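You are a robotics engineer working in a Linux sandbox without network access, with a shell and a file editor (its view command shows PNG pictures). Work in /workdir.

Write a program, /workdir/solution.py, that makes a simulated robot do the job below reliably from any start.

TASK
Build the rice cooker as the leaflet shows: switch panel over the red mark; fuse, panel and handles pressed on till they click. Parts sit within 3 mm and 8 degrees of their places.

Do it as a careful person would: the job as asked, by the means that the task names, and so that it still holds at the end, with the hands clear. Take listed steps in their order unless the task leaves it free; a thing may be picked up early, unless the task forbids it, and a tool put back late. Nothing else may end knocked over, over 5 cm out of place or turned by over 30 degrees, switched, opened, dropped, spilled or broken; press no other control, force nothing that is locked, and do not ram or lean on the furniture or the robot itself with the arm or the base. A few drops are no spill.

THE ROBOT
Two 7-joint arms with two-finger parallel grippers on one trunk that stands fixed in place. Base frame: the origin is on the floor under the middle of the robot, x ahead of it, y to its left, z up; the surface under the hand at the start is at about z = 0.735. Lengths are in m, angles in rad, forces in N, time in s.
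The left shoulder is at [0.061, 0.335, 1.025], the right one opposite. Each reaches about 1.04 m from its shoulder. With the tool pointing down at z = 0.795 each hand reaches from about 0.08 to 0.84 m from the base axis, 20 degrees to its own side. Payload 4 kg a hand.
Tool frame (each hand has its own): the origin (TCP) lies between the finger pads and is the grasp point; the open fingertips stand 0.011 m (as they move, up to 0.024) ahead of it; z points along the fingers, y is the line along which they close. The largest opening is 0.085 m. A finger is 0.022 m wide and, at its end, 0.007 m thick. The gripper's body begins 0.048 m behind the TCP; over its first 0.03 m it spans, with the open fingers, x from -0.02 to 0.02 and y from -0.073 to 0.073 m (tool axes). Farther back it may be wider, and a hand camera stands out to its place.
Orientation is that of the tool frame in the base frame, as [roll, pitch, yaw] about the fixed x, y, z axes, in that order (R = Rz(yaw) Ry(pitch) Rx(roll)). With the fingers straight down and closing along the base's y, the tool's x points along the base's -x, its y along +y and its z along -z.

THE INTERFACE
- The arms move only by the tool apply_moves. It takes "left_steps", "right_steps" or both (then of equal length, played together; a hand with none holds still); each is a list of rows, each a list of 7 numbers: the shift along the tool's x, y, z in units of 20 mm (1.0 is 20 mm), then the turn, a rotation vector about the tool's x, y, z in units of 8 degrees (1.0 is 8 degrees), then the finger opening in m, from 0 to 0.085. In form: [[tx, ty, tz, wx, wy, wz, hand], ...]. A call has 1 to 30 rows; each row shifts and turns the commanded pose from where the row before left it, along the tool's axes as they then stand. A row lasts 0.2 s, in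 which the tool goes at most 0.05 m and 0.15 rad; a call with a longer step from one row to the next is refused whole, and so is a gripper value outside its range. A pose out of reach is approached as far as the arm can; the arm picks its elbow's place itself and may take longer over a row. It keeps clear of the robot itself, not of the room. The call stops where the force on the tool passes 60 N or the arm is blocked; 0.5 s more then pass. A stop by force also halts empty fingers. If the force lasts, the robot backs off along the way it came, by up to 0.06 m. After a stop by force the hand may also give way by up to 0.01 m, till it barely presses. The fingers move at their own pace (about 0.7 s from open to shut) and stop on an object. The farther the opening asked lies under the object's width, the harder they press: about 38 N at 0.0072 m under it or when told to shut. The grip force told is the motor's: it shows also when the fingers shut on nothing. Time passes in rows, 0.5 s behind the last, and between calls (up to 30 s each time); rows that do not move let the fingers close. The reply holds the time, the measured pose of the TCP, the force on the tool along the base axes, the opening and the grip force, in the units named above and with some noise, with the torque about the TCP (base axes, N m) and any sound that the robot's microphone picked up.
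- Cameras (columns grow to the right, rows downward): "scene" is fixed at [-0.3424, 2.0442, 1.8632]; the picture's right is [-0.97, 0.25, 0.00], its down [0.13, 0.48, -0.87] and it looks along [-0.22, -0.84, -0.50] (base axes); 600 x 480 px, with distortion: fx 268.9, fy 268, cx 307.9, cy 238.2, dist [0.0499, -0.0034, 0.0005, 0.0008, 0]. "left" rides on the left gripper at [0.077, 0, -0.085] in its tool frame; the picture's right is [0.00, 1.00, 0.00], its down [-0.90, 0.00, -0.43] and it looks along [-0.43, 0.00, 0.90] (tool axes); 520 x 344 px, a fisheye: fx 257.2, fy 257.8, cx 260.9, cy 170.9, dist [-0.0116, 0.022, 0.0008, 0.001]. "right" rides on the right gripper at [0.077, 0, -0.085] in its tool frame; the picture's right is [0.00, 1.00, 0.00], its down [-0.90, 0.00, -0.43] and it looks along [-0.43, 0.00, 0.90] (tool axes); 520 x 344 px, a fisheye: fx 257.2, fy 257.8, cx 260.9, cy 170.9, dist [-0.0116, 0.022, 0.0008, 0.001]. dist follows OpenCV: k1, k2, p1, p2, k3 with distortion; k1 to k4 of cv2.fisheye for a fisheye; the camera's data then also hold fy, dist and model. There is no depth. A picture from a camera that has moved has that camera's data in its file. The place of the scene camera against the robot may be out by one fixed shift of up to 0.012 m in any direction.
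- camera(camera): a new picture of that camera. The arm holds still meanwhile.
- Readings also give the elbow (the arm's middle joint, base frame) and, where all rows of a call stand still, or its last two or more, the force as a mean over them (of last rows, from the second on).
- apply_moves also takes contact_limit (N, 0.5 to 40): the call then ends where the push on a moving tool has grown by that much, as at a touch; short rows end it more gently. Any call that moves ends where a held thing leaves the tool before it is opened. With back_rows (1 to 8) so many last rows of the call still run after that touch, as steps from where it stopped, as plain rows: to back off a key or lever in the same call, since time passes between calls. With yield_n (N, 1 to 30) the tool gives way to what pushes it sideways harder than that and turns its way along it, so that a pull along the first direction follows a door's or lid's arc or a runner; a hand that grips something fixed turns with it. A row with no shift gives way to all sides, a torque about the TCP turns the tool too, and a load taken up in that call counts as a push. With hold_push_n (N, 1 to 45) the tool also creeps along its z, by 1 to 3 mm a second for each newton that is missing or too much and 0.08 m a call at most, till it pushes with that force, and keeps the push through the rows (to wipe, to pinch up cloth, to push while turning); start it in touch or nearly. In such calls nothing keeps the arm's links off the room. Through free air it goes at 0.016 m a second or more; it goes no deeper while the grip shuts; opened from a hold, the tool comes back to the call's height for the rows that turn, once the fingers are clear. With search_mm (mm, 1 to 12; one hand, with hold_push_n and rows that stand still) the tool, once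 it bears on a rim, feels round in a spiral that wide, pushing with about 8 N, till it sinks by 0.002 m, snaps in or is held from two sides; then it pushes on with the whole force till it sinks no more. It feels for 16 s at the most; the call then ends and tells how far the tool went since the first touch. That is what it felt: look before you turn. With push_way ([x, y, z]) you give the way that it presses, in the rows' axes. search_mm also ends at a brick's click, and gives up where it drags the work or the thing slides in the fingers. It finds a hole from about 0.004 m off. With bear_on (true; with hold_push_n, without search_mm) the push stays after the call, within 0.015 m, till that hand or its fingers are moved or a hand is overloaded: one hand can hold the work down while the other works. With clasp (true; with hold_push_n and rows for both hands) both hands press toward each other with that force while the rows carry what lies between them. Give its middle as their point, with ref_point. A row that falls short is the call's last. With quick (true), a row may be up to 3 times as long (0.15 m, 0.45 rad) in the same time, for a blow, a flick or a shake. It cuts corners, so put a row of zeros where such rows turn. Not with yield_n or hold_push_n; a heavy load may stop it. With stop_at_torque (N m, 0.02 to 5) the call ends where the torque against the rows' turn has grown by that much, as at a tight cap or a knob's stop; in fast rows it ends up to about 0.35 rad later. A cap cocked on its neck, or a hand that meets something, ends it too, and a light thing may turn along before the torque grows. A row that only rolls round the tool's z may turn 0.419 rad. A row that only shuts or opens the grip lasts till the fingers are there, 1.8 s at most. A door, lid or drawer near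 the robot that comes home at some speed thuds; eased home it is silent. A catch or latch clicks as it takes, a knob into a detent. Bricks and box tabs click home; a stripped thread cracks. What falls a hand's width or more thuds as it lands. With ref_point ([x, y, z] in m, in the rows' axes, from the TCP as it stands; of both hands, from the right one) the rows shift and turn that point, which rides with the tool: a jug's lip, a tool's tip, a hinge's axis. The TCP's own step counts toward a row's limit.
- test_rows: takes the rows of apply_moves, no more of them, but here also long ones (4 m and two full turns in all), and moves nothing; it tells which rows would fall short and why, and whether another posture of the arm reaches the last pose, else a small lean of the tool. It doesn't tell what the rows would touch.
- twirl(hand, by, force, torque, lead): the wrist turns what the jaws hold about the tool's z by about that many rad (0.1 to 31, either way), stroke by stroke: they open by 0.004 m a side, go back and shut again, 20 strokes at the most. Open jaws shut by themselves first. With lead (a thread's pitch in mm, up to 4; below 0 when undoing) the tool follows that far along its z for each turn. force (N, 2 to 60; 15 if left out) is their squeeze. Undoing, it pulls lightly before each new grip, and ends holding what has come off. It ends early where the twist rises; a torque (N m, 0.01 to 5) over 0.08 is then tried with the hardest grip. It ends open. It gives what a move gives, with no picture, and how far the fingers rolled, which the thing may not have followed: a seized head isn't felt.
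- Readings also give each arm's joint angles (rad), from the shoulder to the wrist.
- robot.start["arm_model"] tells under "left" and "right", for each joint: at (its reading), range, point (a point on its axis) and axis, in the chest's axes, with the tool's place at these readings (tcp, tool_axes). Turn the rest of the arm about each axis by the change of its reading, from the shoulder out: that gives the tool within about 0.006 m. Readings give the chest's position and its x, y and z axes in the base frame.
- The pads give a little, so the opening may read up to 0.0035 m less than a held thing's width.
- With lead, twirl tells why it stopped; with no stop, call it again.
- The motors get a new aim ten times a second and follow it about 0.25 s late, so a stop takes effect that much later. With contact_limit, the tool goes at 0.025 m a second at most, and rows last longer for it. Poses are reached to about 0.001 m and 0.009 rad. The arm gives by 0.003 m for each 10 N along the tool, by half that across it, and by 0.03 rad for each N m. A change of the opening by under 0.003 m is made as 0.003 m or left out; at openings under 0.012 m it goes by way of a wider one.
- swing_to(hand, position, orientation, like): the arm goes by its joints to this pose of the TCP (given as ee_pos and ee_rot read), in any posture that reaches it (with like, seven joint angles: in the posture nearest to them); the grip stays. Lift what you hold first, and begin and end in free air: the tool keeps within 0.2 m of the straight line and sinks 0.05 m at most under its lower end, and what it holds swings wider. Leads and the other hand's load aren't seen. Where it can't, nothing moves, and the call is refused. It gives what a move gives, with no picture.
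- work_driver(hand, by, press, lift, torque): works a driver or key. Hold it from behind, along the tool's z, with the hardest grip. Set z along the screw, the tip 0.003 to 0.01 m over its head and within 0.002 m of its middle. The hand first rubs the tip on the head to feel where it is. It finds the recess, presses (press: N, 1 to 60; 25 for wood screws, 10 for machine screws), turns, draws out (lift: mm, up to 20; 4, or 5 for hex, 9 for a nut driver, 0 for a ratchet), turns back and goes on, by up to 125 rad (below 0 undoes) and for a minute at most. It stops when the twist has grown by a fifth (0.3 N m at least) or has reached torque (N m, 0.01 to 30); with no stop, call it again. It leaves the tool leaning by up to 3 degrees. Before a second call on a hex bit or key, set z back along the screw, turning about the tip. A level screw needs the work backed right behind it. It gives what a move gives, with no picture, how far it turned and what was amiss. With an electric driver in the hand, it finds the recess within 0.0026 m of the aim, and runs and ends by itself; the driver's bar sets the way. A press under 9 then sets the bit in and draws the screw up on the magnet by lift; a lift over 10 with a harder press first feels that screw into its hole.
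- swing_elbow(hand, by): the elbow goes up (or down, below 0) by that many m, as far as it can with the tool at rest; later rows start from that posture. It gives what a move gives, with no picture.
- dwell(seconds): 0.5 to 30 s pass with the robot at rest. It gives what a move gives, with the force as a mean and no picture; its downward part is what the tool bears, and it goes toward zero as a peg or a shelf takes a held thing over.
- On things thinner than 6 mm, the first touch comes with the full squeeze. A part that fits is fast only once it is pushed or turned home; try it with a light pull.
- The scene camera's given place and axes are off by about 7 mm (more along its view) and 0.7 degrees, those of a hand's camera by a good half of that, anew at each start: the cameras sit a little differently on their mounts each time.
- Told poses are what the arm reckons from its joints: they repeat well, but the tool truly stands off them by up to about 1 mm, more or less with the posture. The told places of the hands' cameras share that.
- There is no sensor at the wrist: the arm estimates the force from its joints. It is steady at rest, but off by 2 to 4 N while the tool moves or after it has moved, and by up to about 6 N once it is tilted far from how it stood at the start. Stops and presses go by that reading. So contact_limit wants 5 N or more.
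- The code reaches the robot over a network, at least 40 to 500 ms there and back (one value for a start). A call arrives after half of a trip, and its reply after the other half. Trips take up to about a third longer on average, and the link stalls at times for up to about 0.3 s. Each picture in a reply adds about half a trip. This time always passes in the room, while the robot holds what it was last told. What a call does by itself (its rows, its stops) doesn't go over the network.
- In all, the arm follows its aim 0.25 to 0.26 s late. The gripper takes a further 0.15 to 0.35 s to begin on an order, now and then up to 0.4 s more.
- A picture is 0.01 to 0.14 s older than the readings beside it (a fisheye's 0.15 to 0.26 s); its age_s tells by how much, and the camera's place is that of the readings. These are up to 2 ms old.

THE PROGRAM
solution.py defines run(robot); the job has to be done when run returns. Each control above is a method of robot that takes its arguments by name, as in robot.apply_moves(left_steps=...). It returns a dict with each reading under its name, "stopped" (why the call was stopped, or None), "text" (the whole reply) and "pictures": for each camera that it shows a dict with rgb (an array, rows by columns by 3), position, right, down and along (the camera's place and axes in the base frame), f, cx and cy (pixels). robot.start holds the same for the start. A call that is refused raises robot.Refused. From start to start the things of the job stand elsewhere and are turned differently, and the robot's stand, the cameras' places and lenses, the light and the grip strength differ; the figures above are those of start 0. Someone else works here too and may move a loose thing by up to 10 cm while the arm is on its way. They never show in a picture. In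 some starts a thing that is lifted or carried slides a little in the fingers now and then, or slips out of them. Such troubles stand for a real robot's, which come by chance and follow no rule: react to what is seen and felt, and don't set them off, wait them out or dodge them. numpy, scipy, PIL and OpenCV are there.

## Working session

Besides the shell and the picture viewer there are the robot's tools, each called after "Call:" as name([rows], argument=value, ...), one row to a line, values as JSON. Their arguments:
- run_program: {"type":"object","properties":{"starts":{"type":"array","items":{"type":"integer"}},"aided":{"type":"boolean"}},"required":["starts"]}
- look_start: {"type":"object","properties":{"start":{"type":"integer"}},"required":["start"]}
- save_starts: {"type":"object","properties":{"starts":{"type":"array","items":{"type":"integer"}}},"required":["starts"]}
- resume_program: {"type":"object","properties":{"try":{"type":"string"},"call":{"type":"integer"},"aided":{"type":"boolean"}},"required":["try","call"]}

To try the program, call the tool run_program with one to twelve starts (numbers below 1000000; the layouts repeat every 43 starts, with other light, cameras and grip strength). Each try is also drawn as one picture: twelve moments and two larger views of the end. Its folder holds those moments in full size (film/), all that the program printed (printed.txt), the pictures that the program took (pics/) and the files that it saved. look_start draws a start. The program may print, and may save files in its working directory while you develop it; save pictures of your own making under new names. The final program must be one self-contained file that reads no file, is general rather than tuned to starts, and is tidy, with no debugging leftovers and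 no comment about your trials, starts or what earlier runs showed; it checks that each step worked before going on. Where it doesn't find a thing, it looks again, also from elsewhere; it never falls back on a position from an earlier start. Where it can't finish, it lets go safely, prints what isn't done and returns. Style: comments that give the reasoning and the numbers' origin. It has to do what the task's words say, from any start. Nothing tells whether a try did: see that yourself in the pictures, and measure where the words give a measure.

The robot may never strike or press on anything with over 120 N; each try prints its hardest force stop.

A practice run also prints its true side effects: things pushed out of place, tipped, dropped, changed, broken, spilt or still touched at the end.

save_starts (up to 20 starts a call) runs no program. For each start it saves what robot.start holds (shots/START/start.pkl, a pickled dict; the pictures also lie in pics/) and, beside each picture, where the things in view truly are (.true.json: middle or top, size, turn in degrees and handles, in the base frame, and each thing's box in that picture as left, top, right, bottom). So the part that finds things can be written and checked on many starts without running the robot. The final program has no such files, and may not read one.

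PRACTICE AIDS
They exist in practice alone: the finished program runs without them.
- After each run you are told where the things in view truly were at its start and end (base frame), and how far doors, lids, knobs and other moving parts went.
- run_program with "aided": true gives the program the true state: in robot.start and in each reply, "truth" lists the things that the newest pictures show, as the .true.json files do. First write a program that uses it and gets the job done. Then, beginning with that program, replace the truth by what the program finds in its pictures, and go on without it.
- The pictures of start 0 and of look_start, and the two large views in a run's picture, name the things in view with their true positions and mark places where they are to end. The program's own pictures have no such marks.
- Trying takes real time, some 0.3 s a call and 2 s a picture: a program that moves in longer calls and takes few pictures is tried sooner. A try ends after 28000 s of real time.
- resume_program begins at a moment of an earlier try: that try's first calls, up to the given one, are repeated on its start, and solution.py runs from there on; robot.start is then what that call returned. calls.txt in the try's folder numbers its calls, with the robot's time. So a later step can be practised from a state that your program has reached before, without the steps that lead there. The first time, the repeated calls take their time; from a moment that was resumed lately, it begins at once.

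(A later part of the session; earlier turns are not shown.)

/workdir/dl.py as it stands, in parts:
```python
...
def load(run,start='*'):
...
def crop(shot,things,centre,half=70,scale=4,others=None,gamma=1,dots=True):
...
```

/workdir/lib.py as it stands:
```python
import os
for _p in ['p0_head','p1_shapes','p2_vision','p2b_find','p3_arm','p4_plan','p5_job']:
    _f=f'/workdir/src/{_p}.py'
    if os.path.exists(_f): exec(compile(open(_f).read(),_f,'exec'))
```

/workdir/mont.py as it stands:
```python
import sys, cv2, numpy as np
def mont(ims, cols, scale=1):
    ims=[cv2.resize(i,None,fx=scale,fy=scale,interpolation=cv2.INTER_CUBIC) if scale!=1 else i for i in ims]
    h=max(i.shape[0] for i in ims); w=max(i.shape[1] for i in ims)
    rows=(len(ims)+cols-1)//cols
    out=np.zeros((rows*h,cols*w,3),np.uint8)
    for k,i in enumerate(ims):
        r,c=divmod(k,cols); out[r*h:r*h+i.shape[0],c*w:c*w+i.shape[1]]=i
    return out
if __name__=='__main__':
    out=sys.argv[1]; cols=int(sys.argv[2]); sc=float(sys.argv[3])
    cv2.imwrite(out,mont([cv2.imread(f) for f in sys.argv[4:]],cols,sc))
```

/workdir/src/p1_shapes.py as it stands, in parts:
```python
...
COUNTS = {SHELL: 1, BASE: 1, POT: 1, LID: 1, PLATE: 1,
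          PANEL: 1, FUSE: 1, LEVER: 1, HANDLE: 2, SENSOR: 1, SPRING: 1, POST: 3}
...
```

Call:
run_program(starts=[0], aided=true)

```text
start 0: the program ran to its end; ended at 603 s after 342 calls; force stops 0; side effects: none; picture: runs/011_start0/film.png
truly, at the start (base frame, m): rice cooker base middle [0.624, -0.098, 0.748], turned -98.0 degrees; ceramic post middle [0.381, 0.036, 0.746], turned 8.0 degrees; ceramic post middle [0.437, 0.021, 0.746], turned 138.0 degrees; ceramic post middle [0.517, -0.238, 0.746], turned 51.0 degrees; switch arm middle [0.391, -0.163, 0.739], turned -162.0 degrees; sensor spring middle [0.651, -0.224, 0.741], turned 68.0 degrees; heating plate middle [0.386, 0.161, 0.745], turned -135.0 degrees; pot sensor middle [0.754, -0.191, 0.743], turned -153.0 degrees; rice cooker shell middle [0.608, 0.115, 0.785], turned -89.0 degrees; inner pot middle [0.715, -0.36, 0.78], turned -90.0 degrees; rice cooker lid middle [0.464, -0.358, 0.756], turned -97.0 degrees; thermal fuse middle [0.753, -0.069, 0.741], turned 67.0 degrees; switch panel middle [0.482, -0.07, 0.743], turned -115.0 degrees; side handle middle [0.373, -0.073, 0.744], turned -145.0 degrees; side handle middle [0.595, -0.263, 0.744], turned -42.0 degrees; steel thumb nut middle [0.535, 0.313, 0.741], turned -90.0 degrees
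truly, at the end (base frame, m): rice cooker base middle [0.627, -0.094, 0.748], turned -97.0 degrees; ceramic post middle [0.602, -0.127, 0.754], turned 22.0 degrees; rice cooker shell middle [0.666, 0.003, 0.806], turned -93.0 degrees; inner pot middle [0.683, 0.023, 0.867], turned -55.0 degrees; rice cooker lid middle [0.605, -0.113, 0.837], turned -102.0 degrees; thermal fuse middle [0.644, -0.135, 0.752], turned 83.0 degrees; switch panel middle [0.583, 0.005, 0.801], turned -93.0 degrees; side handle middle [0.683, 0.1, 0.809], turned -93.0 degrees; motor end bell middle [0.525, 0.393, 0.754], turned 0.0 degrees; motor stator middle [0.525, 0.478, 0.753], turned 0.0 degrees; front fan guard middle [0.7, 0.371, 0.754], turned 0.0 degrees
.8 0.1 0.2] r[ 0.1 -0.5 -0. ] | true-est [-19.7   1.  -22. ] tilt 21 z [0.733, 0.871]
    [317] camera  {'taken': ''}
  [317] load inner pot 0.05/167 d[ 0.2 -0.5 -0.2] r[-0.2  0.2 -0. ] | true-est [ -0.  -32.3  13. ] tilt 45 z [0.835, 1.017]
  [317] host shell 0.26/109 d[-0.8  0.6  0. ] r[-0.   0.  -0.3] | true-est [ 0.1 -0.8  0.4] tilt 0 z [0.751, 0.851]
    [319] apply_moves stopped in row 12 (right hand): the force on the tool changed by as much as was asked; the commanded pose now lies on the row's line, as far along as the tool got {'stopped in row 12 (right hand)': "the force on the tool changed by as much as was asked; the commanded pose now lies on the row's line, as far along as the tool got"}
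  lower 6 61.9 [0.8 1.3 0.3] stopped in row 12 (right hand): the force on the tool changed by as much as was asked; the commanded pose now lies on the row's line, as far along as the tool got []
    [320] camera  {'taken': ''}
    [323] camera  {'taken': ''}
  [323] seat inner pot 0.21/227 d[-1.9 -2.1  1.1] r[ 0.6 -1.3  0. ] | true-est [ 1.6  4.6 48.6] tilt 23 z [0.784, 0.949]
[324] t=575 lid SEAT right w30 [ 465. -358.  756.] h90 l0 -> [622. -97. 855.] h97 l1 plan 0.5s
    [326] camera  {'taken': ''}
  [326] pick lid 0.78/130 d[0.3 0.4 0. ] r[0. 0. 0.] | true-est [-1.1 -0.9  0. ] tilt 0 z [0.735, 0.777]
  opening 0.0315 0.03 33.6
    [331] camera  {'taken': ''}
  [331] load lid 0.83/109 d[-0.4  0.6  0.3] r[ 0.   2.2 -0. ] | true-est [-1.  -1.4  0.8] tilt 0 z [0.78, 0.822]
    [335] camera  {'taken': ''}
  [335] load lid 0.37/107 d[-0.7 -0.3 -0.3] r[ 0.8 -2.3 -0. ] | true-est [-0.2  2.3  2.4] tilt 27 z [0.849, 0.964]
  [335] host inner pot 0.50/8 d[-0.1  1.   0. ] r[0. 0. 0.] | true-est [ 58.7 113.6  48.6] tilt 39 z [0.765, 0.97]
    [337] apply_moves stopped in row 5 (right hand): the force on the tool changed by as much as was asked; the commanded pose now lies on the row's line, as far along as the tool got {'stopped in row 5 (right hand)': "the force on the tool changed by as much as was asked; the commanded pose now lies on the row's line, as far along as the tool got"}
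  lower 6 16.4 [-0.8 -1.9  0.3] stopped in row 5 (right hand): the force on the tool changed by as much as was asked; the commanded pose now lies on the row's line, as far along as the tool got []
    [338] camera  {'taken': ''}
    [341] camera  {'taken': ''}
  [341] seat lid 0.08/118 d[-1.1  0.1  0.6] r[2.4 1.9 0.1] | true-est [-15.  -16.9 -39.3] tilt 47 z [0.742, 0.932]
end 342 602.9
```

```bash
cd /workdir && sed -e "s/stopped in row \([0-9]*\) (\(left\|right\) hand): the force on the tool changed by as much as was asked; the commanded pose now lies on the row's line, as far along as the tool got/TOUCH\1/g" runs/011_start0/printed.txt | grep -v "camera  {'taken'" | cut -c1-210
```

```text
   slot -1 2.5 0.25
   slot -1 2.4 0.38
slot -0.7609255811093933
   slot -1 2.5 0.25
   slot -1 2.4 0.38
  shell          [617.5 116.8 785. ] [0. 0. 1.] -89
  base           [625.2 -97.5 748. ] [0. 0. 1.] -98
  inner pot      [ 715.  -359.2  779.7] [0. 0. 1.] 0
  lid            [ 464.8 -357.5  756. ] [0. 0. 1.] 0
  heating plate  [385.6 161.9 744.5] [0. 0. 1.] 105
  switch panel   [482.3 -69.4 743. ] [ 0. -1. -0.] 65
  thermal fuse   [753.7 -67.5 741. ] [0. 1. 0.] 67
  switch arm     [ 400.1 -189.3  739. ] [0. 0. 1.] -163
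  side handle    [373.1 -72.3 743.5] [0. 0. 1.] 126
  side handle    [ 595.9 -262.1  743.5] [0. 0. 1.] 48
  pot sensor     [ 754.8 -190.   743. ] [0. 0. 1.] 0
  sensor spring  [ 651.6 -223.   741. ] [0. 0. 1.] 0
  ceramic post   [ 518. -237.  746.] [0. 0. 1.] 0
  ceramic post   [380.6  36.5 746. ] [0. 0. 1.] 0
  ceramic post   [436.7  21.8 746. ] [0. 0. 1.] 0
[19] t=41 ceramic post SEAT right w15 [ 518. -237.  746.] h90 l0 -> [ 667. -103.  743.] h82 l0 plan 0.3s
  [22] pick ceramic post 0.75/63 d[0.2 0.8 0. ] r[0. 0. 0.] | true-est [-1.2 -1.7  0. ] tilt 0 z [0.735, 0.757]
  opening 0.0147 0.0152 23.0
  [27] load ceramic post 0.76/51 d[-0.5 -0.3 -0.3] r[ 0.1 -0.  -0. ] | true-est [-0.6 -2.2  0.9] tilt 0 z [0.781, 0.803]
  [32] load ceramic post 0.72/43 d[ 0.1  0.2 -0.3] r[-0.2 -0.5 -0. ] | true-est [-0.6 -1.9 -0.4] tilt 0 z [0.772, 0.794]
  [32] host base 0.93/228 d[-0.1  0.5  0.8] r[0. 0. 0.] | true-est [-1.1 -1.1 -0.8] tilt 0 z [0.735, 0.761]
    [34] apply_moves TOUCH9 {'stopped in row 9 (right hand)': "the force on the tool changed by as much as was asked; the commanded pose now lies on the row's line, as far along as the tool got"}
  lower 6 -0.0 [-0.3 -1.4  3. ] TOUCH9 []
  [38] seat ceramic post 0.92/63 d[-0.4 -0.9  0.8] r[ 0.7 -0.   0. ] | true-est [-0.3 -0.6 -1.6] tilt 0 z [0.743, 0.765]
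[38] t=92 ceramic post SEAT left w15 [437.  22. 746.] h-90 l0 -> [609. -58. 744.] h-83 l0 plan 0.3s
  [41] pick ceramic post 0.97/63 d[ 0.4 -0.2  0. ] r[0. 0. 0.] | true-est [-0.  -0.6  0. ] tilt 0 z [0.735, 0.757]
  opening 0.0155 0.0152 28.6
  [46] load ceramic post 0.69/49 d[-0.8 -0.3 -0.5] r[ 0.3  0.8 -0. ] | true-est [-0.3 -0.9  0.5] tilt 0 z [0.78, 0.802]
  [51] load ceramic post 0.75/48 d[ 0.  -0.3 -0.3] r[ 0.3  0.7 -0. ] | true-est [-0.1 -1.1 -0.1] tilt 1 z [0.773, 0.795]
  [51] host base 0.84/129 d[ 0.3 -0.   0. ] r[ 0.   0.  -0.4] | true-est [-1.4 -1.  -0.8] tilt 0 z [0.735, 0.761]
    [53] apply_moves TOUCH9 {'stopped in row 9 (left hand)': "the force on the tool changed by as much as was asked; the commanded pose now lies on the row's line, as far along as the tool got"}
  lower 6 -0.1 [-1.  -2.9 -0.5] TOUCH9 []
  [57] seat ceramic post 0.90/63 d[-0.2  1.9  0.9] r[-0.6  0.3 -0. ] | true-est [-0.6 -1.9 -1.7] tilt 0 z [0.743, 0.765]
[57] t=123 ceramic post SEAT right w15 [381.  36. 746.] h90 l0 -> [ 600. -130.  744.] h97 l0 plan 0.4s
  [61] pick ceramic post 0.86/63 d[1.5 0.9 0. ] r[0. 0. 0.] | true-est [-1.1 -1.4  0. ] tilt 0 z [0.735, 0.757]
  opening 0.0152 0.0152 29.0
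  [66] load ceramic post 0.81/48 d[-0.4 -0.3 -0.7] r[-0.3  0.1 -0. ] | true-est [-0.  -2.6  0.2] tilt 0 z [0.781, 0.803]
  [71] load ceramic post 0.75/48 d[ 0.2 -0.  -0.2] r[-0.1 -0.2  0. ] | true-est [-0.4 -1.8  0.1] tilt 0 z [0.774, 0.796]
  [71] host base 0.85/168 d[-0.1  0.9 -0.2] r[0. 0. 0.] | true-est [-1.4 -1.9 -0.7] tilt 0 z [0.735, 0.761]
    [73] apply_moves TOUCH9 {'stopped in row 9 (right hand)': "the force on the tool changed by as much as was asked; the commanded pose now lies on the row's line, as far along as the tool got"}
  lower 6 0.5 [-0.5 -0.6  1.3] TOUCH9 []
  [77] seat ceramic post 0.92/63 d[ 0.1 -1.   0.8] r[ 0.8  0.3 -0. ] | true-est [-0.6 -0.8 -1.5] tilt 0 z [0.743, 0.765]
[77] t=158 thermal fuse down right w26 [754. -68. 741.] h157 l14 -> [413.  33. 741.] h157 l14 plan 2.6s
  [79] pick thermal fuse 0.83/71 d[-1.5 -0.2  0. ] r[-0.   0.   0.4] | true-est [ 0.8 -1.3  0. ] tilt 90 z [0.735, 0.747]
  opening 0.026 0.026000000000000002 37.4
  [84] load thermal fuse 0.97/69 d[-0.5  0.1  0.8] r[ 0.2  0.7 -0.1] | true-est [ 1.3 -1.2  1.8] tilt 90 z [0.78, 0.792]
  [88] load thermal fuse 0.93/70 d[-0.7 -0.   0.9] r[-0.1  0.9 -0.3] | true-est [ 1.8 -1.4  3.7] tilt 91 z [0.78, 0.793]
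  lower 6 -2.0 [-0.8 -0.2  5.1] None []
  [93] down thermal fuse 0.72/71 d[ 1.1 -0.8  0. ] r[ 0. -0.  0.] | true-est [ 0.9 -1.2  0. ] tilt 90 z [0.735, 0.747]
[93] t=186 thermal fuse down right w26 [421.  29. 741.] h157 l40 -> [420.  30. 735.] h150 l50 plan 0.1s
  [95] pick thermal fuse 0.96/71 d[-0.3 -0.2  0. ] r[-0.  -0.  -1.7] | true-est [ 1.2 -1.   0. ] tilt 90 z [0.735, 0.747]
  opening 0.026 0.026000000000000002 37.4
  [100] load thermal fuse 0.83/70 d[-1.7  0.1  0.4] r[ 0.4 -2.1 -0.2] | true-est [ 3.2 -2.   0.2] tilt 90 z [0.78, 0.792]
  [102] load thermal fuse 0.93/70 d[0.1 0.1 0.2] r[-0.   2.3 -0.1] | true-est [ 0.3 -0.9  4.1] tilt 2 z [0.782, 0.799]
  lower 6 -3.1 [-1.4 -2.3  2.8] None []
  [107] down thermal fuse 0.79/70 d[-0.2  0.2  0. ] r[ 0.   0.  -0.3] | true-est [ 0.2 -1.2  0. ] tilt 0 z [0.735, 0.751]
[108] t=212 thermal fuse SEAT right w12 [420.  30. 743.] h60 l0 -> [ 642. -137.  744.] h82 l0 plan 0.1s
  [110] pick thermal fuse 0.96/84 d[1.5 0.6 0. ] r[0. 0. 1.] | true-est [-1.4 -1.8  0. ] tilt 0 z [0.735, 0.751]
  opening 0.012 0.012 27.4
  [115] load thermal fuse 0.92/48 d[-1.1  0.   0.7] r[-0.1  0.6  0.1] | true-est [-1.1 -2.4  1.1] tilt 0 z [0.78, 0.796]
  [120] load thermal fuse 0.92/48 d[-0.1  0.1 -0.1] r[-0.5  0.6  0. ] | true-est [-0.8 -3.1  1.2] tilt 1 z [0.774, 0.79]
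  [120] host base 0.84/129 d[-0.  -0.5  0.1] r[ 0.  0. -0.] | true-est [-1.3 -1.4 -0.8] tilt 0 z [0.735, 0.761]
    [122] apply_moves TOUCH8 {'stopped in row 8 (right hand)': "the force on the tool changed by as much as was asked; the commanded pose now lies on the row's line, as far along as the tool got"}
  lower 6 4.2 [ 0.6 -0.1  2.3] TOUCH8 []
  lower 33 3.3 [-9.6 -4.1 26.9] None []
  [128] seat thermal fuse 0.93/58 d[0.7 0.8 0.1] r[-1.1 -2.9  1.2] | true-est [-0.5 -1.4  0.1] tilt 0 z [0.744, 0.76]
[128] t=243 switch arm SEAT right w9 [ 400. -189.  739.] h107 l0 -> [625. -97. 744.] h172 l0 plan 0.1s
  [132] pick switch arm 0.79/87 d[-0.1  0.2  0. ] r[0.  0.  0.5] | true-est [-0.4 -0.5  0. ] tilt 0 z [0.735, 0.743]
  opening 0.01 0.009000000000000001 37.7
  [137] load switch arm 0.64/61 d[-0.4 -0.1 -0. ] r[-0.1 -0.4 -0. ] | true-est [-0.9 -0.4  0.6] tilt 0 z [0.78, 0.788]
  [142] load switch arm 0.84/61 d[-0.1  0.1 -0.4] r[ 0.1 -0.2  0.1] | true-est [-0.6 -0.2 -0.3] tilt 0 z [0.773, 0.782]
  [142] host base 0.90/250 d[-0.4 -0.6 -0.2] r[ 0.  0. -0.] | true-est [-0.9 -0.9 -0.6] tilt 0 z [0.735, 0.761]
    [144] apply_moves TOUCH9 {'stopped in row 9 (right hand)': "the force on the tool changed by as much as was asked; the commanded pose now lies on the row's line, as far along as the tool got"}
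  lower 6 0.5 [ 0.5 -2.1  2.1] TOUCH9 []
  [148] seat switch arm 0.89/82 d[ 0.3 -0.7 -0.1] r[-0.1  0.5 -0.1] | true-est [-0.5 -0.1 -0.8] tilt 0 z [0.743, 0.751]
[149] t=276 sensor spring SEAT right w16 [ 652. -223.  741.] h165 l0 -> [625. -97. 752.] h172 l0 plan 0.4s
  [151] pick sensor spring 0.65/49 d[-0.5  0.4  0. ] r[0. 0. 0.] | true-est [-0.1 -1.4  0. ] tilt 0 z [0.735, 0.747]
  opening 0.0165 0.016 29.7
  [156] load sensor spring 0.70/46 d[-1.2  0.1  0.4] r[ 0.  -0.1  0. ] | true-est [ 1.4 -1.5  1.3] tilt 0 z [0.78, 0.792]
  [159] load sensor spring 0.77/47 d[-0.1 -0.1  0.3] r[-0.1 -0.4 -0. ] | true-est [ 1.9 -0.6  1.7] tilt 0 z [0.782, 0.794]
  [159] host base 0.72/238 d[-0.2  0.   0.4] r[ 0.   0.  -0.1] | true-est [-0.7 -0.9 -1. ] tilt 0 z [0.735, 0.761]
    [161] apply_moves TOUCH8 {'stopped in row 8 (right hand)': "the force on the tool changed by as much as was asked; the commanded pose now lies on the row's line, as far along as the tool got"}
  lower 6 5.9 [-0.9 -1.   0.2] TOUCH8 []
  [165] seat sensor spring 0.67/49 d[-0.5 -0.3 -1.1] r[0.5 1.5 0. ] | true-est [ 0.8 -0.6  0.1] tilt 0 z [0.751, 0.763]
[165] t=298 heating plate SEAT right w52 [386. 162. 744.] h165 l0 -> [625. -97. 755.] h-158 l0 plan 0.3s
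  [168] pick heating plate 0.76/184 d[-0.6  0.1  0. ] r[ 0.   0.  -0.2] | true-est [ 0.9 -1.   0.5] tilt 0 z [0.735, 0.754]
  opening 0.0512 0.0517 37.4
  [173] load heating plate 0.75/118 d[-0.4 -0.3 -1.1] r[ 0.3 -0.  -0. ] | true-est [ 0.7 -1.1  0.2] tilt 0 z [0.779, 0.798]
  [178] load heating plate 0.78/119 d[ 0.2  0.1 -0.1] r[ 0.1  0.4 -0.1] | true-est [ 0.5  0.5 -0.2] tilt 0 z [0.784, 0.804]
  [178] host base 0.68/104 d[ 0.3 -0.6 -0. ] r[ 0.  0. -0.] | true-est [-0.  -0.3 -1. ] tilt 0 z [0.735, 0.761]
    [180] apply_moves TOUCH9 {'stopped in row 9 (right hand)': "the force on the tool changed by as much as was asked; the commanded pose now lies on the row's line, as far along as the tool got"}
  lower 6 1.3 [ 0.1 -1.7 -1. ] TOUCH9 []
  [184] seat heating plate 0.78/182 d[0.6 0.2 1. ] r[ 0.1 -0.4  0.2] | true-est [ 0.4  0.4 -1.5] tilt 0 z [0.755, 0.774]
[185] t=330 pot sensor SEAT right w25 [ 755. -190.  743.] h-165 l7 -> [626. -97. 765.] h-158 l7 plan 0.2s
  [187] pick pot sensor 0.87/83 d[-0.8 -0.6  0. ] r[0. 0. 0.] | true-est [ 0.1 -0.3  0. ] tilt 0 z [0.735, 0.751]
  opening 0.0248 0.024800000000000003 36.8
  [192] load pot sensor 0.64/84 d[-0.7  0.2 -0.3] r[-0.1  0.8 -0. ] | true-est [ 0.8 -0.4  0.1] tilt 1 z [0.779, 0.796]
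  [196] load pot sensor 0.70/84 d[ 0.2 -0.1 -0.2] r[-0.2  0.3 -0. ] | true-est [ 0.5 -0.2  0.6] tilt 1 z [0.795, 0.811]
  [196] host heating plate 0.88/128 d[-0.   0.1  0.1] r[0.  0.  0.1] | true-est [ 0.4  0.3 -1.6] tilt 0 z [0.755, 0.774]
    [198] apply_moves TOUCH8 {'stopped in row 8 (right hand)': "the force on the tool changed by as much as was asked; the commanded pose now lies on the row's line, as far along as the tool got"}
  lower 6 6.4 [-0.1 -0.9  0.6] TOUCH8 []
  [202] seat pot sensor 0.93/69 d[ 0.5  0.7 -0.7] r[ 0.3 -1.2 -0. ] | true-est [-0.  -0.3 -1.4] tilt 0 z [0.763, 0.779]
[202] t=356 shell SEAT left w5 [618. 117. 785.] h-89 l0 -> [625. -98. 752.] h-98 l0 plan 0.2s
  [205] pick shell 0.89/355 d[ 0.2 -0.3  0. ] r[0. 0. 0.] | true-est [-0.3 -1.3  0. ] tilt 0 z [0.735, 0.835]
  opening 0.0045 0.004799999999999997 34.8
  [210] load shell 0.77/305 d[-0.2 -0.   0.3] r[ 0.4 -0.  -0.4] | true-est [-0.  -1.4  0.3] tilt 1 z [0.777, 0.88]
  [215] load shell 0.80/306 d[ 0.1 -0.2  0.1] r[ 0.1  0.1 -0. ] | true-est [-1.  -1.4  0.4] tilt 0 z [0.791, 0.892]
  [215] host base 0.58/89 d[-0.3  1.9  0.5] r[0. 0. 0.] | true-est [ 0.3 -2.2 -1.5] tilt 0 z [0.735, 0.761]
    [217] apply_moves TOUCH13 {'stopped in row 13 (left hand)': "the force on the tool changed by as much as was asked; the commanded pose now lies on the row's line, as far along as the tool got"}
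  lower 6 -1.0 [-0.7 -1.2 -1.2] TOUCH13 []
  [221] seat shell 0.85/294 d[ 0.6  0.3 -1.7] r[-0.1  0.1 -0. ] | true-est [-1.  -0.9  0.2] tilt 0 z [0.751, 0.851]
[221] t=390 side handle SEAT right w46 [ 596. -262.  743.] h138 l7 -> [ 612. -189.  819.] h82 l7 plan 0.2s
  [224] pick side handle 0.90/88 d[-1.   0.5  0. ] r[0.  0.  0.3] | true-est [ 0.1 -1.5  0.5] tilt 0 z [0.735, 0.752]
  opening 0.046 0.046 37.1
  [229] load side handle 0.80/86 d[-0.  -0.3 -0.7] r[-0.1  1.7 -0.2] | true-est [ 1.1 -1.6  0.3] tilt 0 z [0.779, 0.797]
  [234] load side handle 0.67/86 d[ 0.4  0.1 -0.4] r[-0.1  0.4 -0. ] | true-est [-0.6 -1.5 -0.9] tilt 2 z [0.847, 0.866]
  [234] host shell 0.75/96 d[-0.4  0.6 -0.1] r[-0.  -0.   0.1] | true-est [-0.5 -1.5  0.3] tilt 0 z [0.751, 0.851]
    [236] apply_moves TOUCH9 {'stopped in row 9 (right hand)': "the force on the tool changed by as much as was asked; the commanded pose now lies on the row's line, as far along as the tool got"}
  lower 6 5.0 [ 0.2 -1.3  1.4] TOUCH9 []
    [238] apply_moves  {'heard': 'snap'}
  lower 33 1.7 [-8.7 -6.5 26.1] None [('heard', 'snap')]
  [242] seat side handle 0.93/86 d[ 1.4 -1.5  1.4] r[-1.9 -0.3 -0.7] | true-est [-1.1 -1.7  1.3] tilt 0 z [0.821, 0.839]
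[242] t=425 side handle SEAT left w46 [373. -72. 743.] h-144 l0 -> [638.  -1. 819.] h-98 l0 plan 0.1s
  [246] pick side handle 0.97/88 d[ 0.3 -0.1  0. ] r[ 0.   0.  -0.6] | true-est [-0.4 -0.6  0.5] tilt 0 z [0.735, 0.752]
  opening 0.046 0.046 37.6
  [251] load side handle 0.85/86 d[-1.1  1.  -0.2] r[0.1 1.4 0. ] | true-est [ 0.6 -0.9  0.4] tilt 0 z [0.78, 0.798]
  [256] load side handle 0.77/86 d[-0.  0.  0.] r[ 0.  -0.9 -0. ] | true-est [-0.3 -0.8  0.8] tilt 1 z [0.848, 0.866]
  [256] host shell 0.67/48 d[ 0.4 -3.3 -0. ] r[ 0.   0.  -0.2] | true-est [ 0.1 -1.2  0.3] tilt 0 z [0.751, 0.851]
    [258] apply_moves TOUCH9 {'stopped in row 9 (left hand)': "the force on the tool changed by as much as was asked; the commanded pose now lies on the row's line, as far along as the tool got"}
  lower 6 3.7 [-1.4 -0.5  1.6] TOUCH9 []
    [260] apply_moves  {'heard': 'snap'}
  lower 33 1.9 [-5.9  3.4 19.5] None [('heard', 'snap')]
  [264] seat side handle 0.99/87 d[-0.1  1.4  1.2] r[-0.1 -0.1  0. ] | true-est [ 0.  -0.3  1.7] tilt 0 z [0.821, 0.839]
[264] t=463 switch panel down left w46 [482. -69. 743.] h-25 l40 -> [380. -10. 735.] h-0 l50 plan 0.7s
  [269] pick switch panel 0.93/96 d[0.2 0.9 0. ] r[0.  0.  0.1] | true-est [-0.6 -1.5  0. ] tilt 90 z [0.735, 0.751]
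  opening 0.046 0.046 37.1
  [274] load switch panel 0.90/96 d[-0.2 -0.   0.1] r[ 0.3 -0.8  0.3] | true-est [-1.3 -1.6  0.1] tilt 90 z [0.779, 0.795]
  [276] load switch panel 0.89/96 d[-0.  -0.1  0. ] r[0.1 0.6 0. ] | true-est [-0.5 -1.   1.5] tilt 1 z [0.781, 0.837]
  lower 6 -0.7 [0.2 0.7 7.8] None []
  [281] down switch panel 0.98/96 d[-0.4  1.1  0. ] r[0. 0. 0.] | true-est [-0.6 -1.1  0. ] tilt 0 z [0.735, 0.791]
[282] t=502 switch panel SEAT left w46 [380.  -9. 763.] h0 l14 -> [534. -85. 757.] h-8 l14 plan 0.4s
  [284] pick switch panel 0.80/96 d[-0.9  0.9  0. ] r[ 0.   0.  -0.3] | true-est [ 0.4 -1.9  0. ] tilt 0 z [0.735, 0.791]
  opening 0.046 0.046 37.1
  [289] load switch panel 0.93/96 d[-1.3  0.4  0.7] r[0.1 0.5 0.1] | true-est [-2.1 -1.1  1.5] tilt 0 z [0.78, 0.836]
  [294] load switch panel 0.76/90 d[-0.  -0.  -0.3] r[ 0.3  0.7 -0.1] | true-est [-1.9 -0.8  0.8] tilt 1 z [0.787, 0.843]
  [294] host shell 0.62/98 d[-0.3  3.  -0.1] r[-0.   0.   0.1] | true-est [ 0.3 -1.2  0.4] tilt 0 z [0.751, 0.851]
    [296] apply_moves TOUCH9 {'stopped in row 9 (left hand)': "the force on the tool changed by as much as was asked; the commanded pose now lies on the row's line, as far along as the tool got"}
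  lower 6 3.4 [-0.9  0.1  0.8] TOUCH9 []
    [298] apply_moves  {'heard': 'snap'}
  lower 33 0.8 [-9.1  5.7 22.1] None [('heard', 'snap')]
  [302] seat switch panel 0.92/97 d[ 0.6 -0.8  0.9] r[-0.1  1.4 -0.5] | true-est [-1.8 -1.1  1.4] tilt 0 z [0.759, 0.815]
[302] t=532 inner pot SEAT right w9 [ 715. -359.  780.] h90 l0 -> [625. -95. 773.] h97 l0 plan 0.6s
  [307] pick inner pot 0.66/208 d[0.5 0.5 0. ] r[0. 0. 0.] | true-est [-0.6 -1.3  0.3] tilt 0 z [0.735, 0.824]
  opening 0.0085 0.009400000000000006 37.6
  [312] load inner pot 0.14/163 d[1.8 0.1 0.2] r[ 0.1 -0.5 -0. ] | true-est [-19.7   1.  -22. ] tilt 21 z [0.733, 0.871]
  [317] load inner pot 0.05/167 d[ 0.2 -0.5 -0.2] r[-0.2  0.2 -0. ] | true-est [ -0.  -32.3  13. ] tilt 45 z [0.835, 1.017]
  [317] host shell 0.26/109 d[-0.8  0.6  0. ] r[-0.   0.  -0.3] | true-est [ 0.1 -0.8  0.4] tilt 0 z [0.751, 0.851]
    [319] apply_moves TOUCH12 {'stopped in row 12 (right hand)': "the force on the tool changed by as much as was asked; the commanded pose now lies on the row's line, as far along as the tool got"}
  lower 6 61.9 [0.8 1.3 0.3] TOUCH12 []
  [323] seat inner pot 0.21/227 d[-1.9 -2.1  1.1] r[ 0.6 -1.3  0. ] | true-est [ 1.6  4.6 48.6] tilt 23 z [0.784, 0.949]
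[324] t=575 lid SEAT right w30 [ 465. -358.  756.] h90 l0 -> [622. -97. 855.] h97 l1 plan 0.5s
  [326] pick lid 0.78/130 d[0.3 0.4 0. ] r[0. 0. 0.] | true-est [-1.1 -0.9  0. ] tilt 0 z [0.735, 0.777]
  opening 0.0315 0.03 33.6
  [331] load lid 0.83/109 d[-0.4  0.6  0.3] r[ 0.   2.2 -0. ] | true-est [-1.  -1.4  0.8] tilt 0 z [0.78, 0.822]
  [335] load lid 0.37/107 d[-0.7 -0.3 -0.3] r[ 0.8 -2.3 -0. ] | true-est [-0.2  2.3  2.4] tilt 27 z [0.849, 0.964]
  [335] host inner pot 0.50/8 d[-0.1  1.   0. ] r[0. 0. 0.] | true-est [ 58.7 113.6  48.6] tilt 39 z [0.765, 0.97]
    [337] apply_moves TOUCH5 {'stopped in row 5 (right hand)': "the force on the tool changed by as much as was asked; the commanded pose now lies on the row's line, as far along as the tool got"}
  lower 6 16.4 [-0.8 -1.9  0.3] TOUCH5 []
  [341] seat lid 0.08/118 d[-1.1  0.1  0.6] r[2.4 1.9 0.1] | true-est [-15.  -16.9 -39.3] tilt 47 z [0.742, 0.932]
end 342 602.9
```

View /workdir/runs/011_start0/film.png

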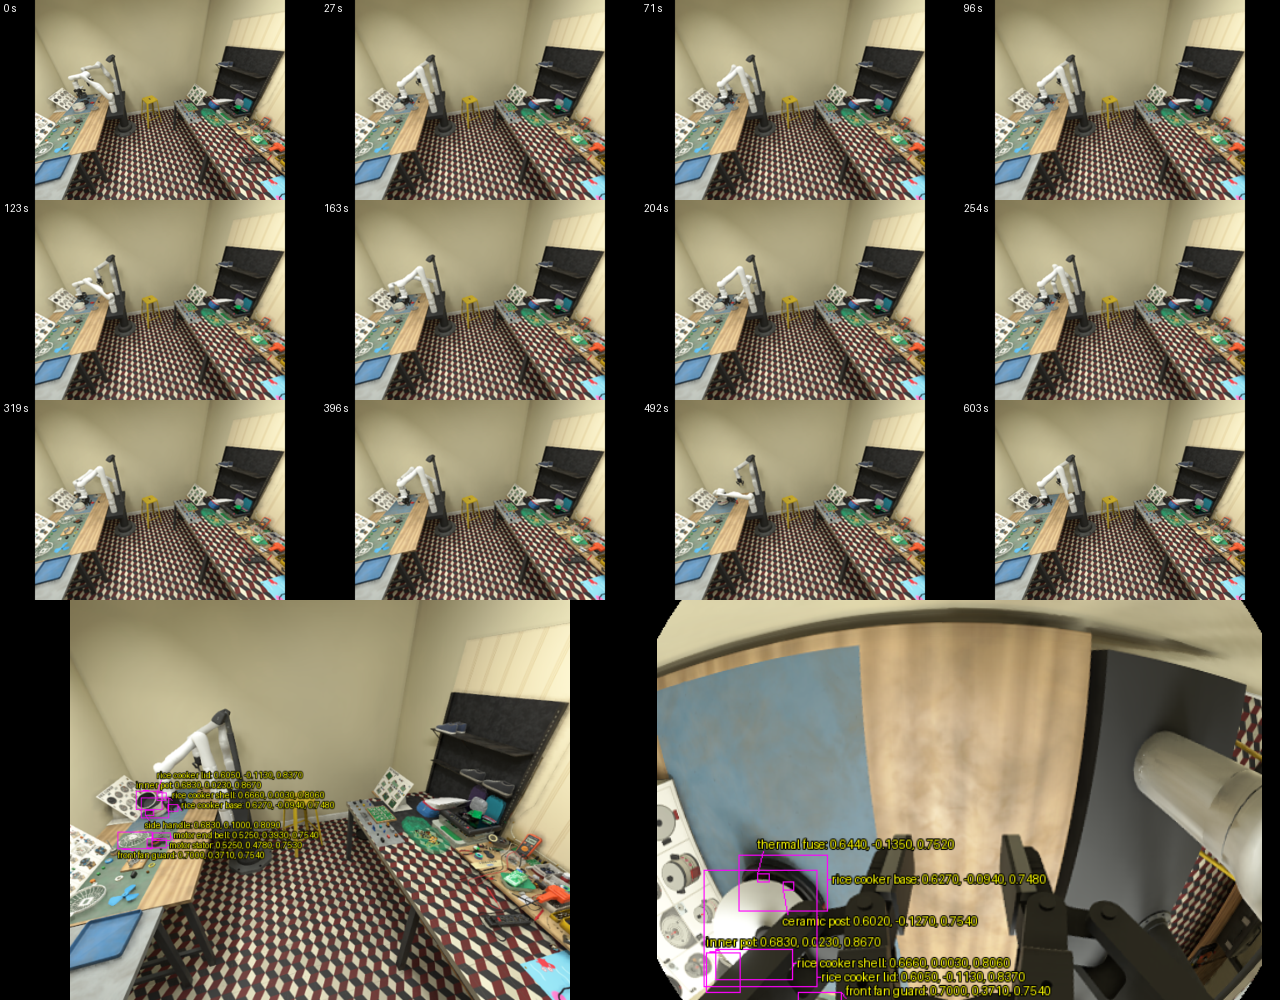

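```bash
cd /workdir && cat >> dl.py <<'EOF'
KINDS={k.name:k for k in COUNTS}
def notes(run,start='*'):
    d=glob.glob(f'/workdir/runs/{run:03d}_start{start}')[0]
    return pickle.load(open(d+'/notes.pkl','rb'))
def shot_at(shots,call): return next(s for s in shots if s.call==call)
def tr(s,name): return [(t['centre'],t['yaw'],t['tilt'],t['foot_top_z']) for t in s.truth if name in t['name']]
EOF
cat > t2.py <<'EOF'
from dl import *
L,S=load(11)
ims=[]
for c in (110,115,120,123,125,128):
    s=shot_at(S,c); print(c,tr(s,'fuse'),tr(s,'base'),s.tool[:3,3])
    ims.append(crop(s,[],np.array(tr(s,'fuse')[0][0]),half=60,scale=4,gamma=.7))
cv2.imwrite('v/a.png',mont(ims,3))
print(L[124][2]['text'][:900])
print(L[238][2]['text'][-500:])
ims=[]
for c in (237,239,242,297,299,302,307,312,317):
    s=shot_at(S,c); print(c,tr(s,'handle'),tr(s,'panel'),tr(s,'shell'))
    ims.append(s.rgb[...,::-1])
cv2.imwrite('v/b.png',mont(ims,3))
EOF
python t2.py
```

```text
110 [([0.42, 0.029, 0.743], 60.0, 0, [0.735, 0.751])] [([0.624, -0.098, 0.748], -98.0, 0, [0.735, 0.761])] [0.4201 0.0303 0.8117]
115 [([0.421, 0.029, 0.788], 61.0, 0, [0.78, 0.796])] [([0.624, -0.098, 0.748], -98.0, 0, [0.735, 0.761])] [0.4216 0.0301 0.8117]
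120 [([0.641, -0.14, 0.782], 82.0, 1, [0.774, 0.79])] [([0.624, -0.098, 0.748], -98.0, 0, [0.735, 0.761])] [ 0.6419 -0.1387  0.8054]
123 [([0.642, -0.14, 0.756], 82.0, 1, [0.748, 0.765])] [([0.624, -0.098, 0.748], -98.0, 0, [0.735, 0.761])] [ 0.6424 -0.1388  0.7797]
125 [([0.642, -0.139, 0.755], 82.0, 2, [0.747, 0.764])] [([0.624, -0.098, 0.748], -98.0, 0, [0.735, 0.761])] [ 0.6419 -0.1379  0.7786]
128 [([0.642, -0.138, 0.752], 83.0, 0, [0.744, 0.76])] [([0.624, -0.098, 0.748], -98.0, 0, [0.735, 0.761])] [ 0.6413 -0.1397  0.8064]
time_s: 237.7
left_ee_pos: [0.3484, 0.4094, 0.9752]
left_ee_rot: [3.142, 0.003, 1.58]
left_ft_force: [0.2, 0.8, -0.8]
left_torque: [0.13, 0.11, -0.09]
left_opening: 0.0215
left_grip_force: 0.1
left_joint angles: [-0.059, 0.066, 0.23, 2.04, -0.023, 1.038, -1.279]
left_elbow: [0.089, 0.337, 1.4452]
right_ee_pos: [0.6422, -0.138, 0.7797]
right_ee_rot: [-3.13, 0.018, -1.712]
right_ft_force: [-9.6, -4.1, 26.9]
right_torque: [0.11, 0.17, -0.06]
right_opening: 0.012
right_grip_force: 27.9
right_joint angles: [0.307, 0.967, -0.007, 1.192, -0.007, 0.963, -2.019]
right_elbow: [0.392, -0.2301, 1.2631]
right joints allow a turn about the tool's z of: [1.571, -5.76]
chest position: [-0.0008, 0.0001, 1.0247]
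chest axes: [[1.0, 0.0, 0.0008], [0.0, 1.0, -0.0001], [-0.0008, 0.0001, 1.0]]
 0.335, 1.444]
right_ee_pos: [0.612, -0.1983, 0.8484]
right_ee_rot: [-3.135, 0.161, -1.715]
right_ft_force: [-8.7, -6.5, 26.1]
right_torque: [0.13, 0.22, 0.24]
right_opening: 0.046
right_grip_force: 37.6
right_joint angles: [0.241, 0.759, 0.164, 1.414, -0.33, 0.953, -1.651]
right_elbow: [0.3431, -0.2659, 1.329]
right joints allow a turn about the tool's z of: [1.745, -5.585]
chest position: [-0.0007, -0.0, 1.0248]
chest axes: [[1.0, 0.0, 0.0007], [0.0, 1.0, 0.0], [-0.0007, 0.0, 1.0]]
heard: snap
237 [([0.373, -0.073, 0.744], -145.0, 0, [0.735, 0.752]), ([0.611, -0.19, 0.831], -99.0, 2, [0.822, 0.84])] [([0.482, -0.07, 0.743], -115.0, 90, [0.735, 0.751])] [([0.616, -0.095, 0.801], -98.0, 0, [0.751, 0.851])]
239 [([0.373, -0.073, 0.744], -145.0, 0, [0.735, 0.752]), ([0.612, -0.194, 0.828], -98.0, 2, [0.819, 0.837])] [([0.482, -0.07, 0.743], -115.0, 90, [0.735, 0.751])] [([0.616, -0.098, 0.803], -98.0, 2, [0.749, 0.857])]
242 [([0.373, -0.073, 0.744], -145.0, 0, [0.735, 0.752]), ([0.612, -0.192, 0.83], -98.0, 0, [0.821, 0.839])] [([0.482, -0.07, 0.743], -115.0, 90, [0.735, 0.751])] [([0.616, -0.098, 0.801], -98.0, 0, [0.751, 0.851])]
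297 [([0.638, -0.003, 0.83], -98.0, 0, [0.821, 0.839]), ([0.611, -0.19, 0.83], -99.0, 0, [0.821, 0.839])] [([0.533, -0.083, 0.788], -98.0, 1, [0.76, 0.817])] [([0.615, -0.095, 0.801], -98.0, 0, [0.751, 0.851])]
299 [([0.635, -0.003, 0.832], -98.0, 2, [0.822, 0.841]), ([0.609, -0.19, 0.831], -98.0, 2, [0.822, 0.841])] [([0.533, -0.084, 0.786], -98.0, 2, [0.757, 0.814])] [([0.614, -0.095, 0.802], -98.0, 2, [0.749, 0.855])]
302 [([0.638, -0.004, 0.83], -98.0, 0, [0.821, 0.839]), ([0.61, -0.191, 0.83], -99.0, 0, [0.821, 0.839])] [([0.533, -0.084, 0.787], -98.0, 0, [0.759, 0.815])] [([0.615, -0.096, 0.801], -98.0, 0, [0.751, 0.851])]
307 [([0.61, -0.191, 0.83], -99.0, 0, [0.821, 0.839])] [([0.533, -0.084, 0.787], -98.0, 0, [0.759, 0.815])] [([0.615, -0.096, 0.801], -98.0, 0, [0.751, 0.851])]
312 [([0.61, -0.191, 0.83], -99.0, 0, [0.821, 0.839])] [([0.533, -0.084, 0.787], -98.0, 0, [0.759, 0.815])] [([0.615, -0.096, 0.801], -98.0, 0, [0.751, 0.851])]
317 [([0.611, -0.189, 0.83], -98.0, 0, [0.821, 0.839])] [([0.534, -0.083, 0.787], -98.0, 0, [0.759, 0.815])] [([0.615, -0.094, 0.801], -98.0, 0, [0.751, 0.851])]
```

View /workdir/v/a.png

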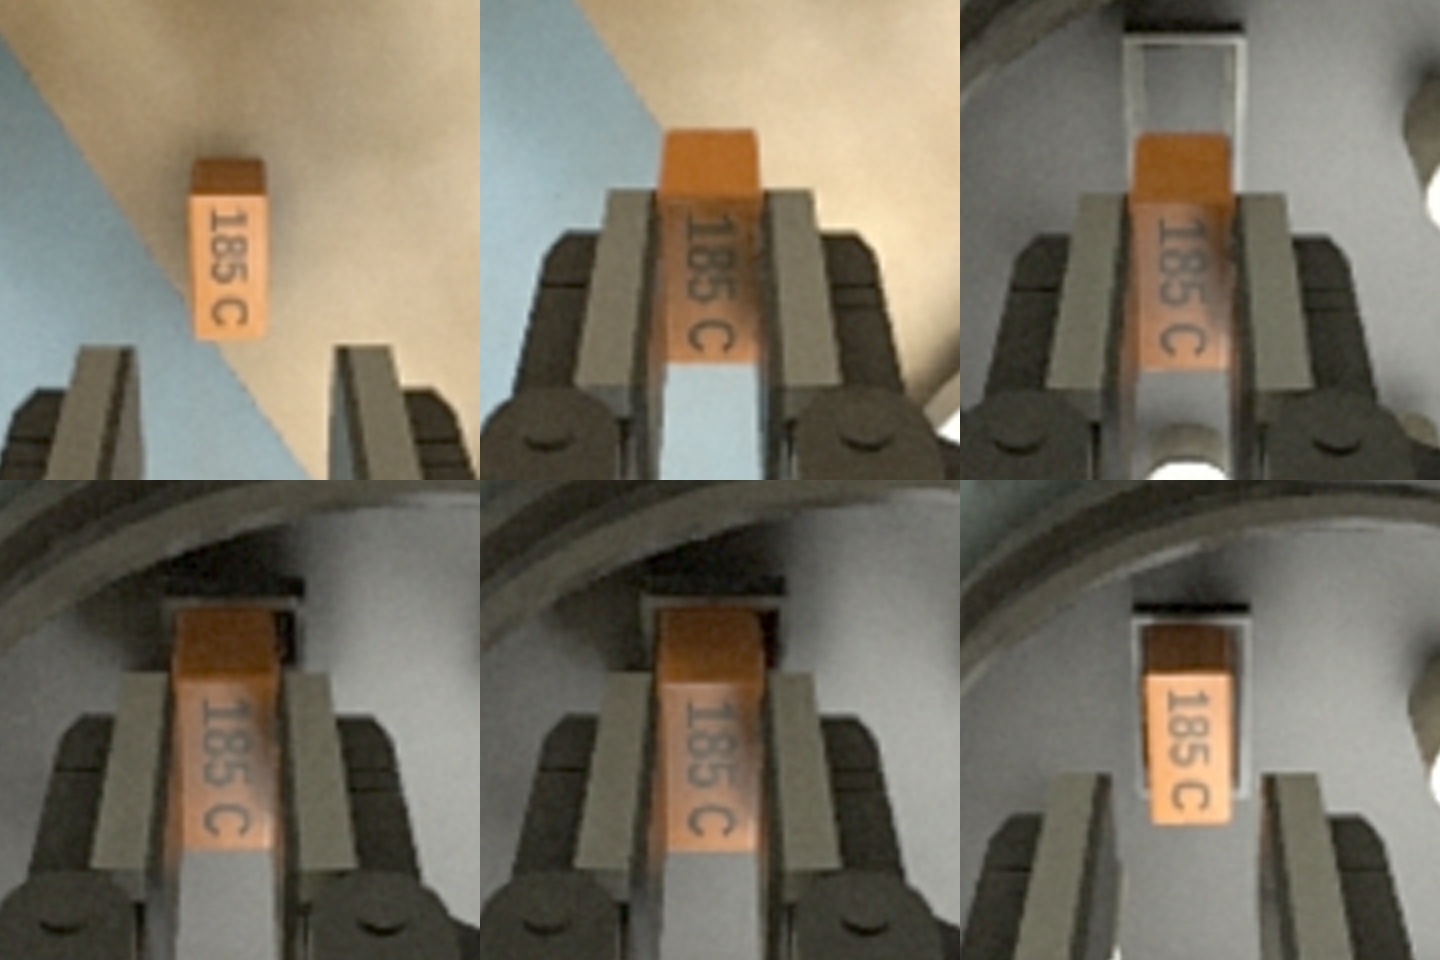

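View /workdir/v/b.png

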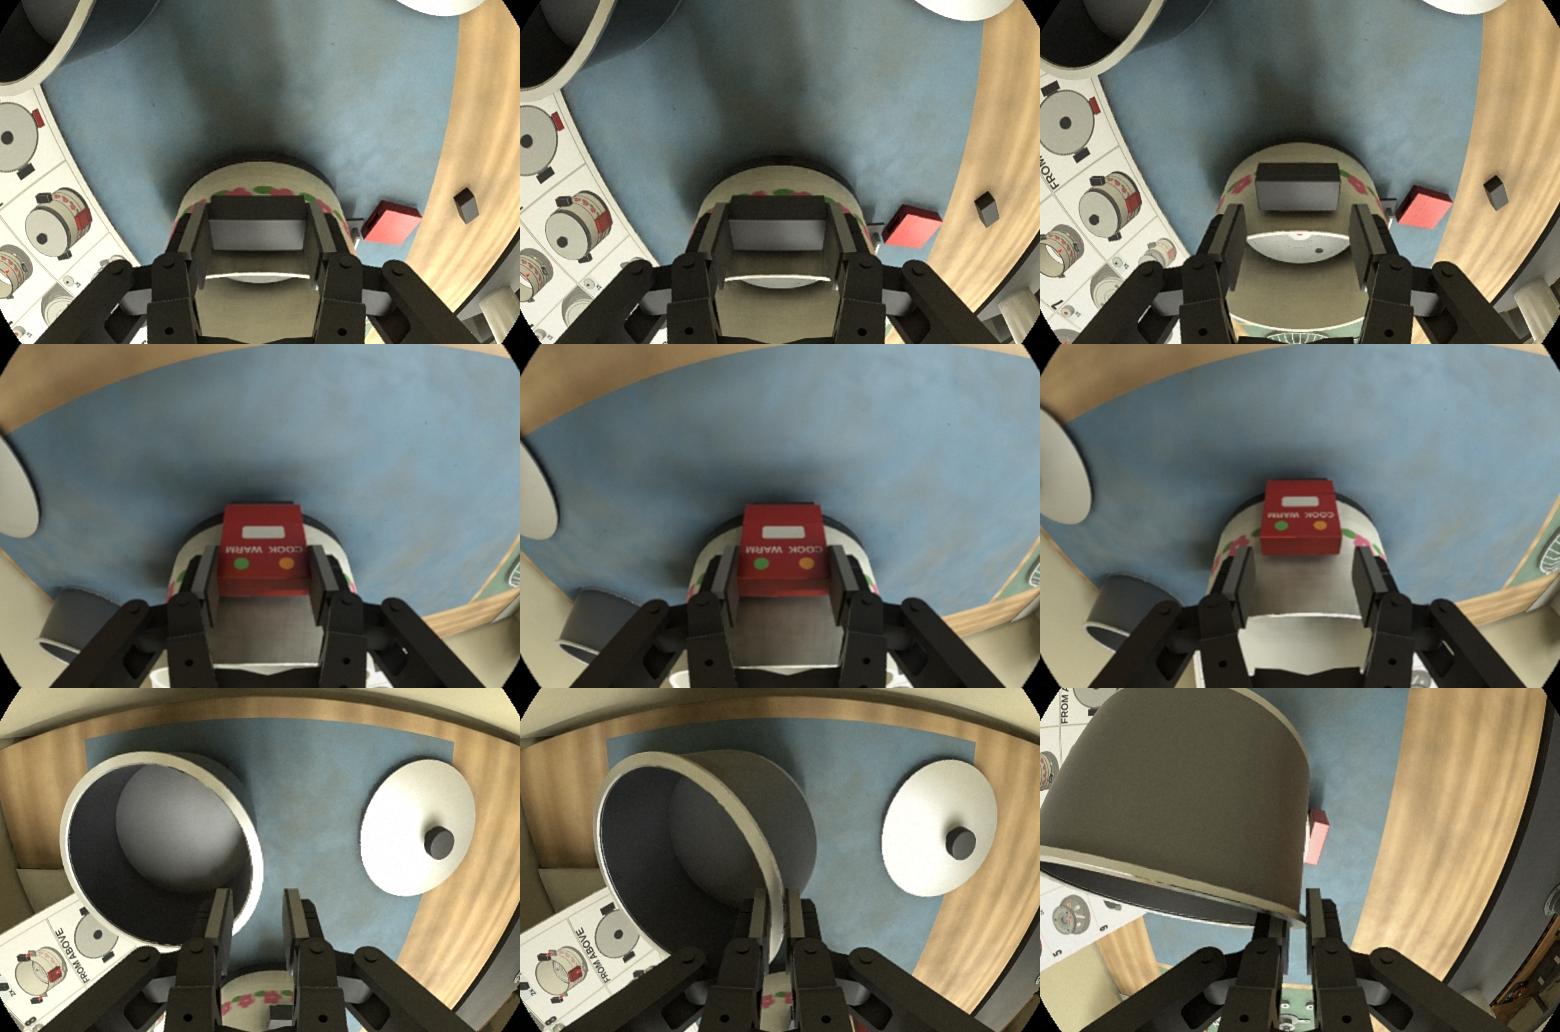

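```bash
cd /workdir && cat > t2.py <<'EOF'
from dl import *
L,S=load(11)
ims=[]
for c in (79,84,93,95,100,102,107):
    s=shot_at(S,c)
    ims.append(crop(s,[],np.array(tr(s,'fuse')[0][0]),half=45,scale=4,gamma=.7))
for c in (269,274,276,281,284):
    s=shot_at(S,c)
    ims.append(crop(s,[],np.array(tr(s,'panel')[0][0]),half=90,scale=2,gamma=.7))
cv2.imwrite('v/a.png',mont(ims,4))
EOF
python t2.py; ls v | head -80
```

```text
a.png
b.png
m005.png
m006.png
```

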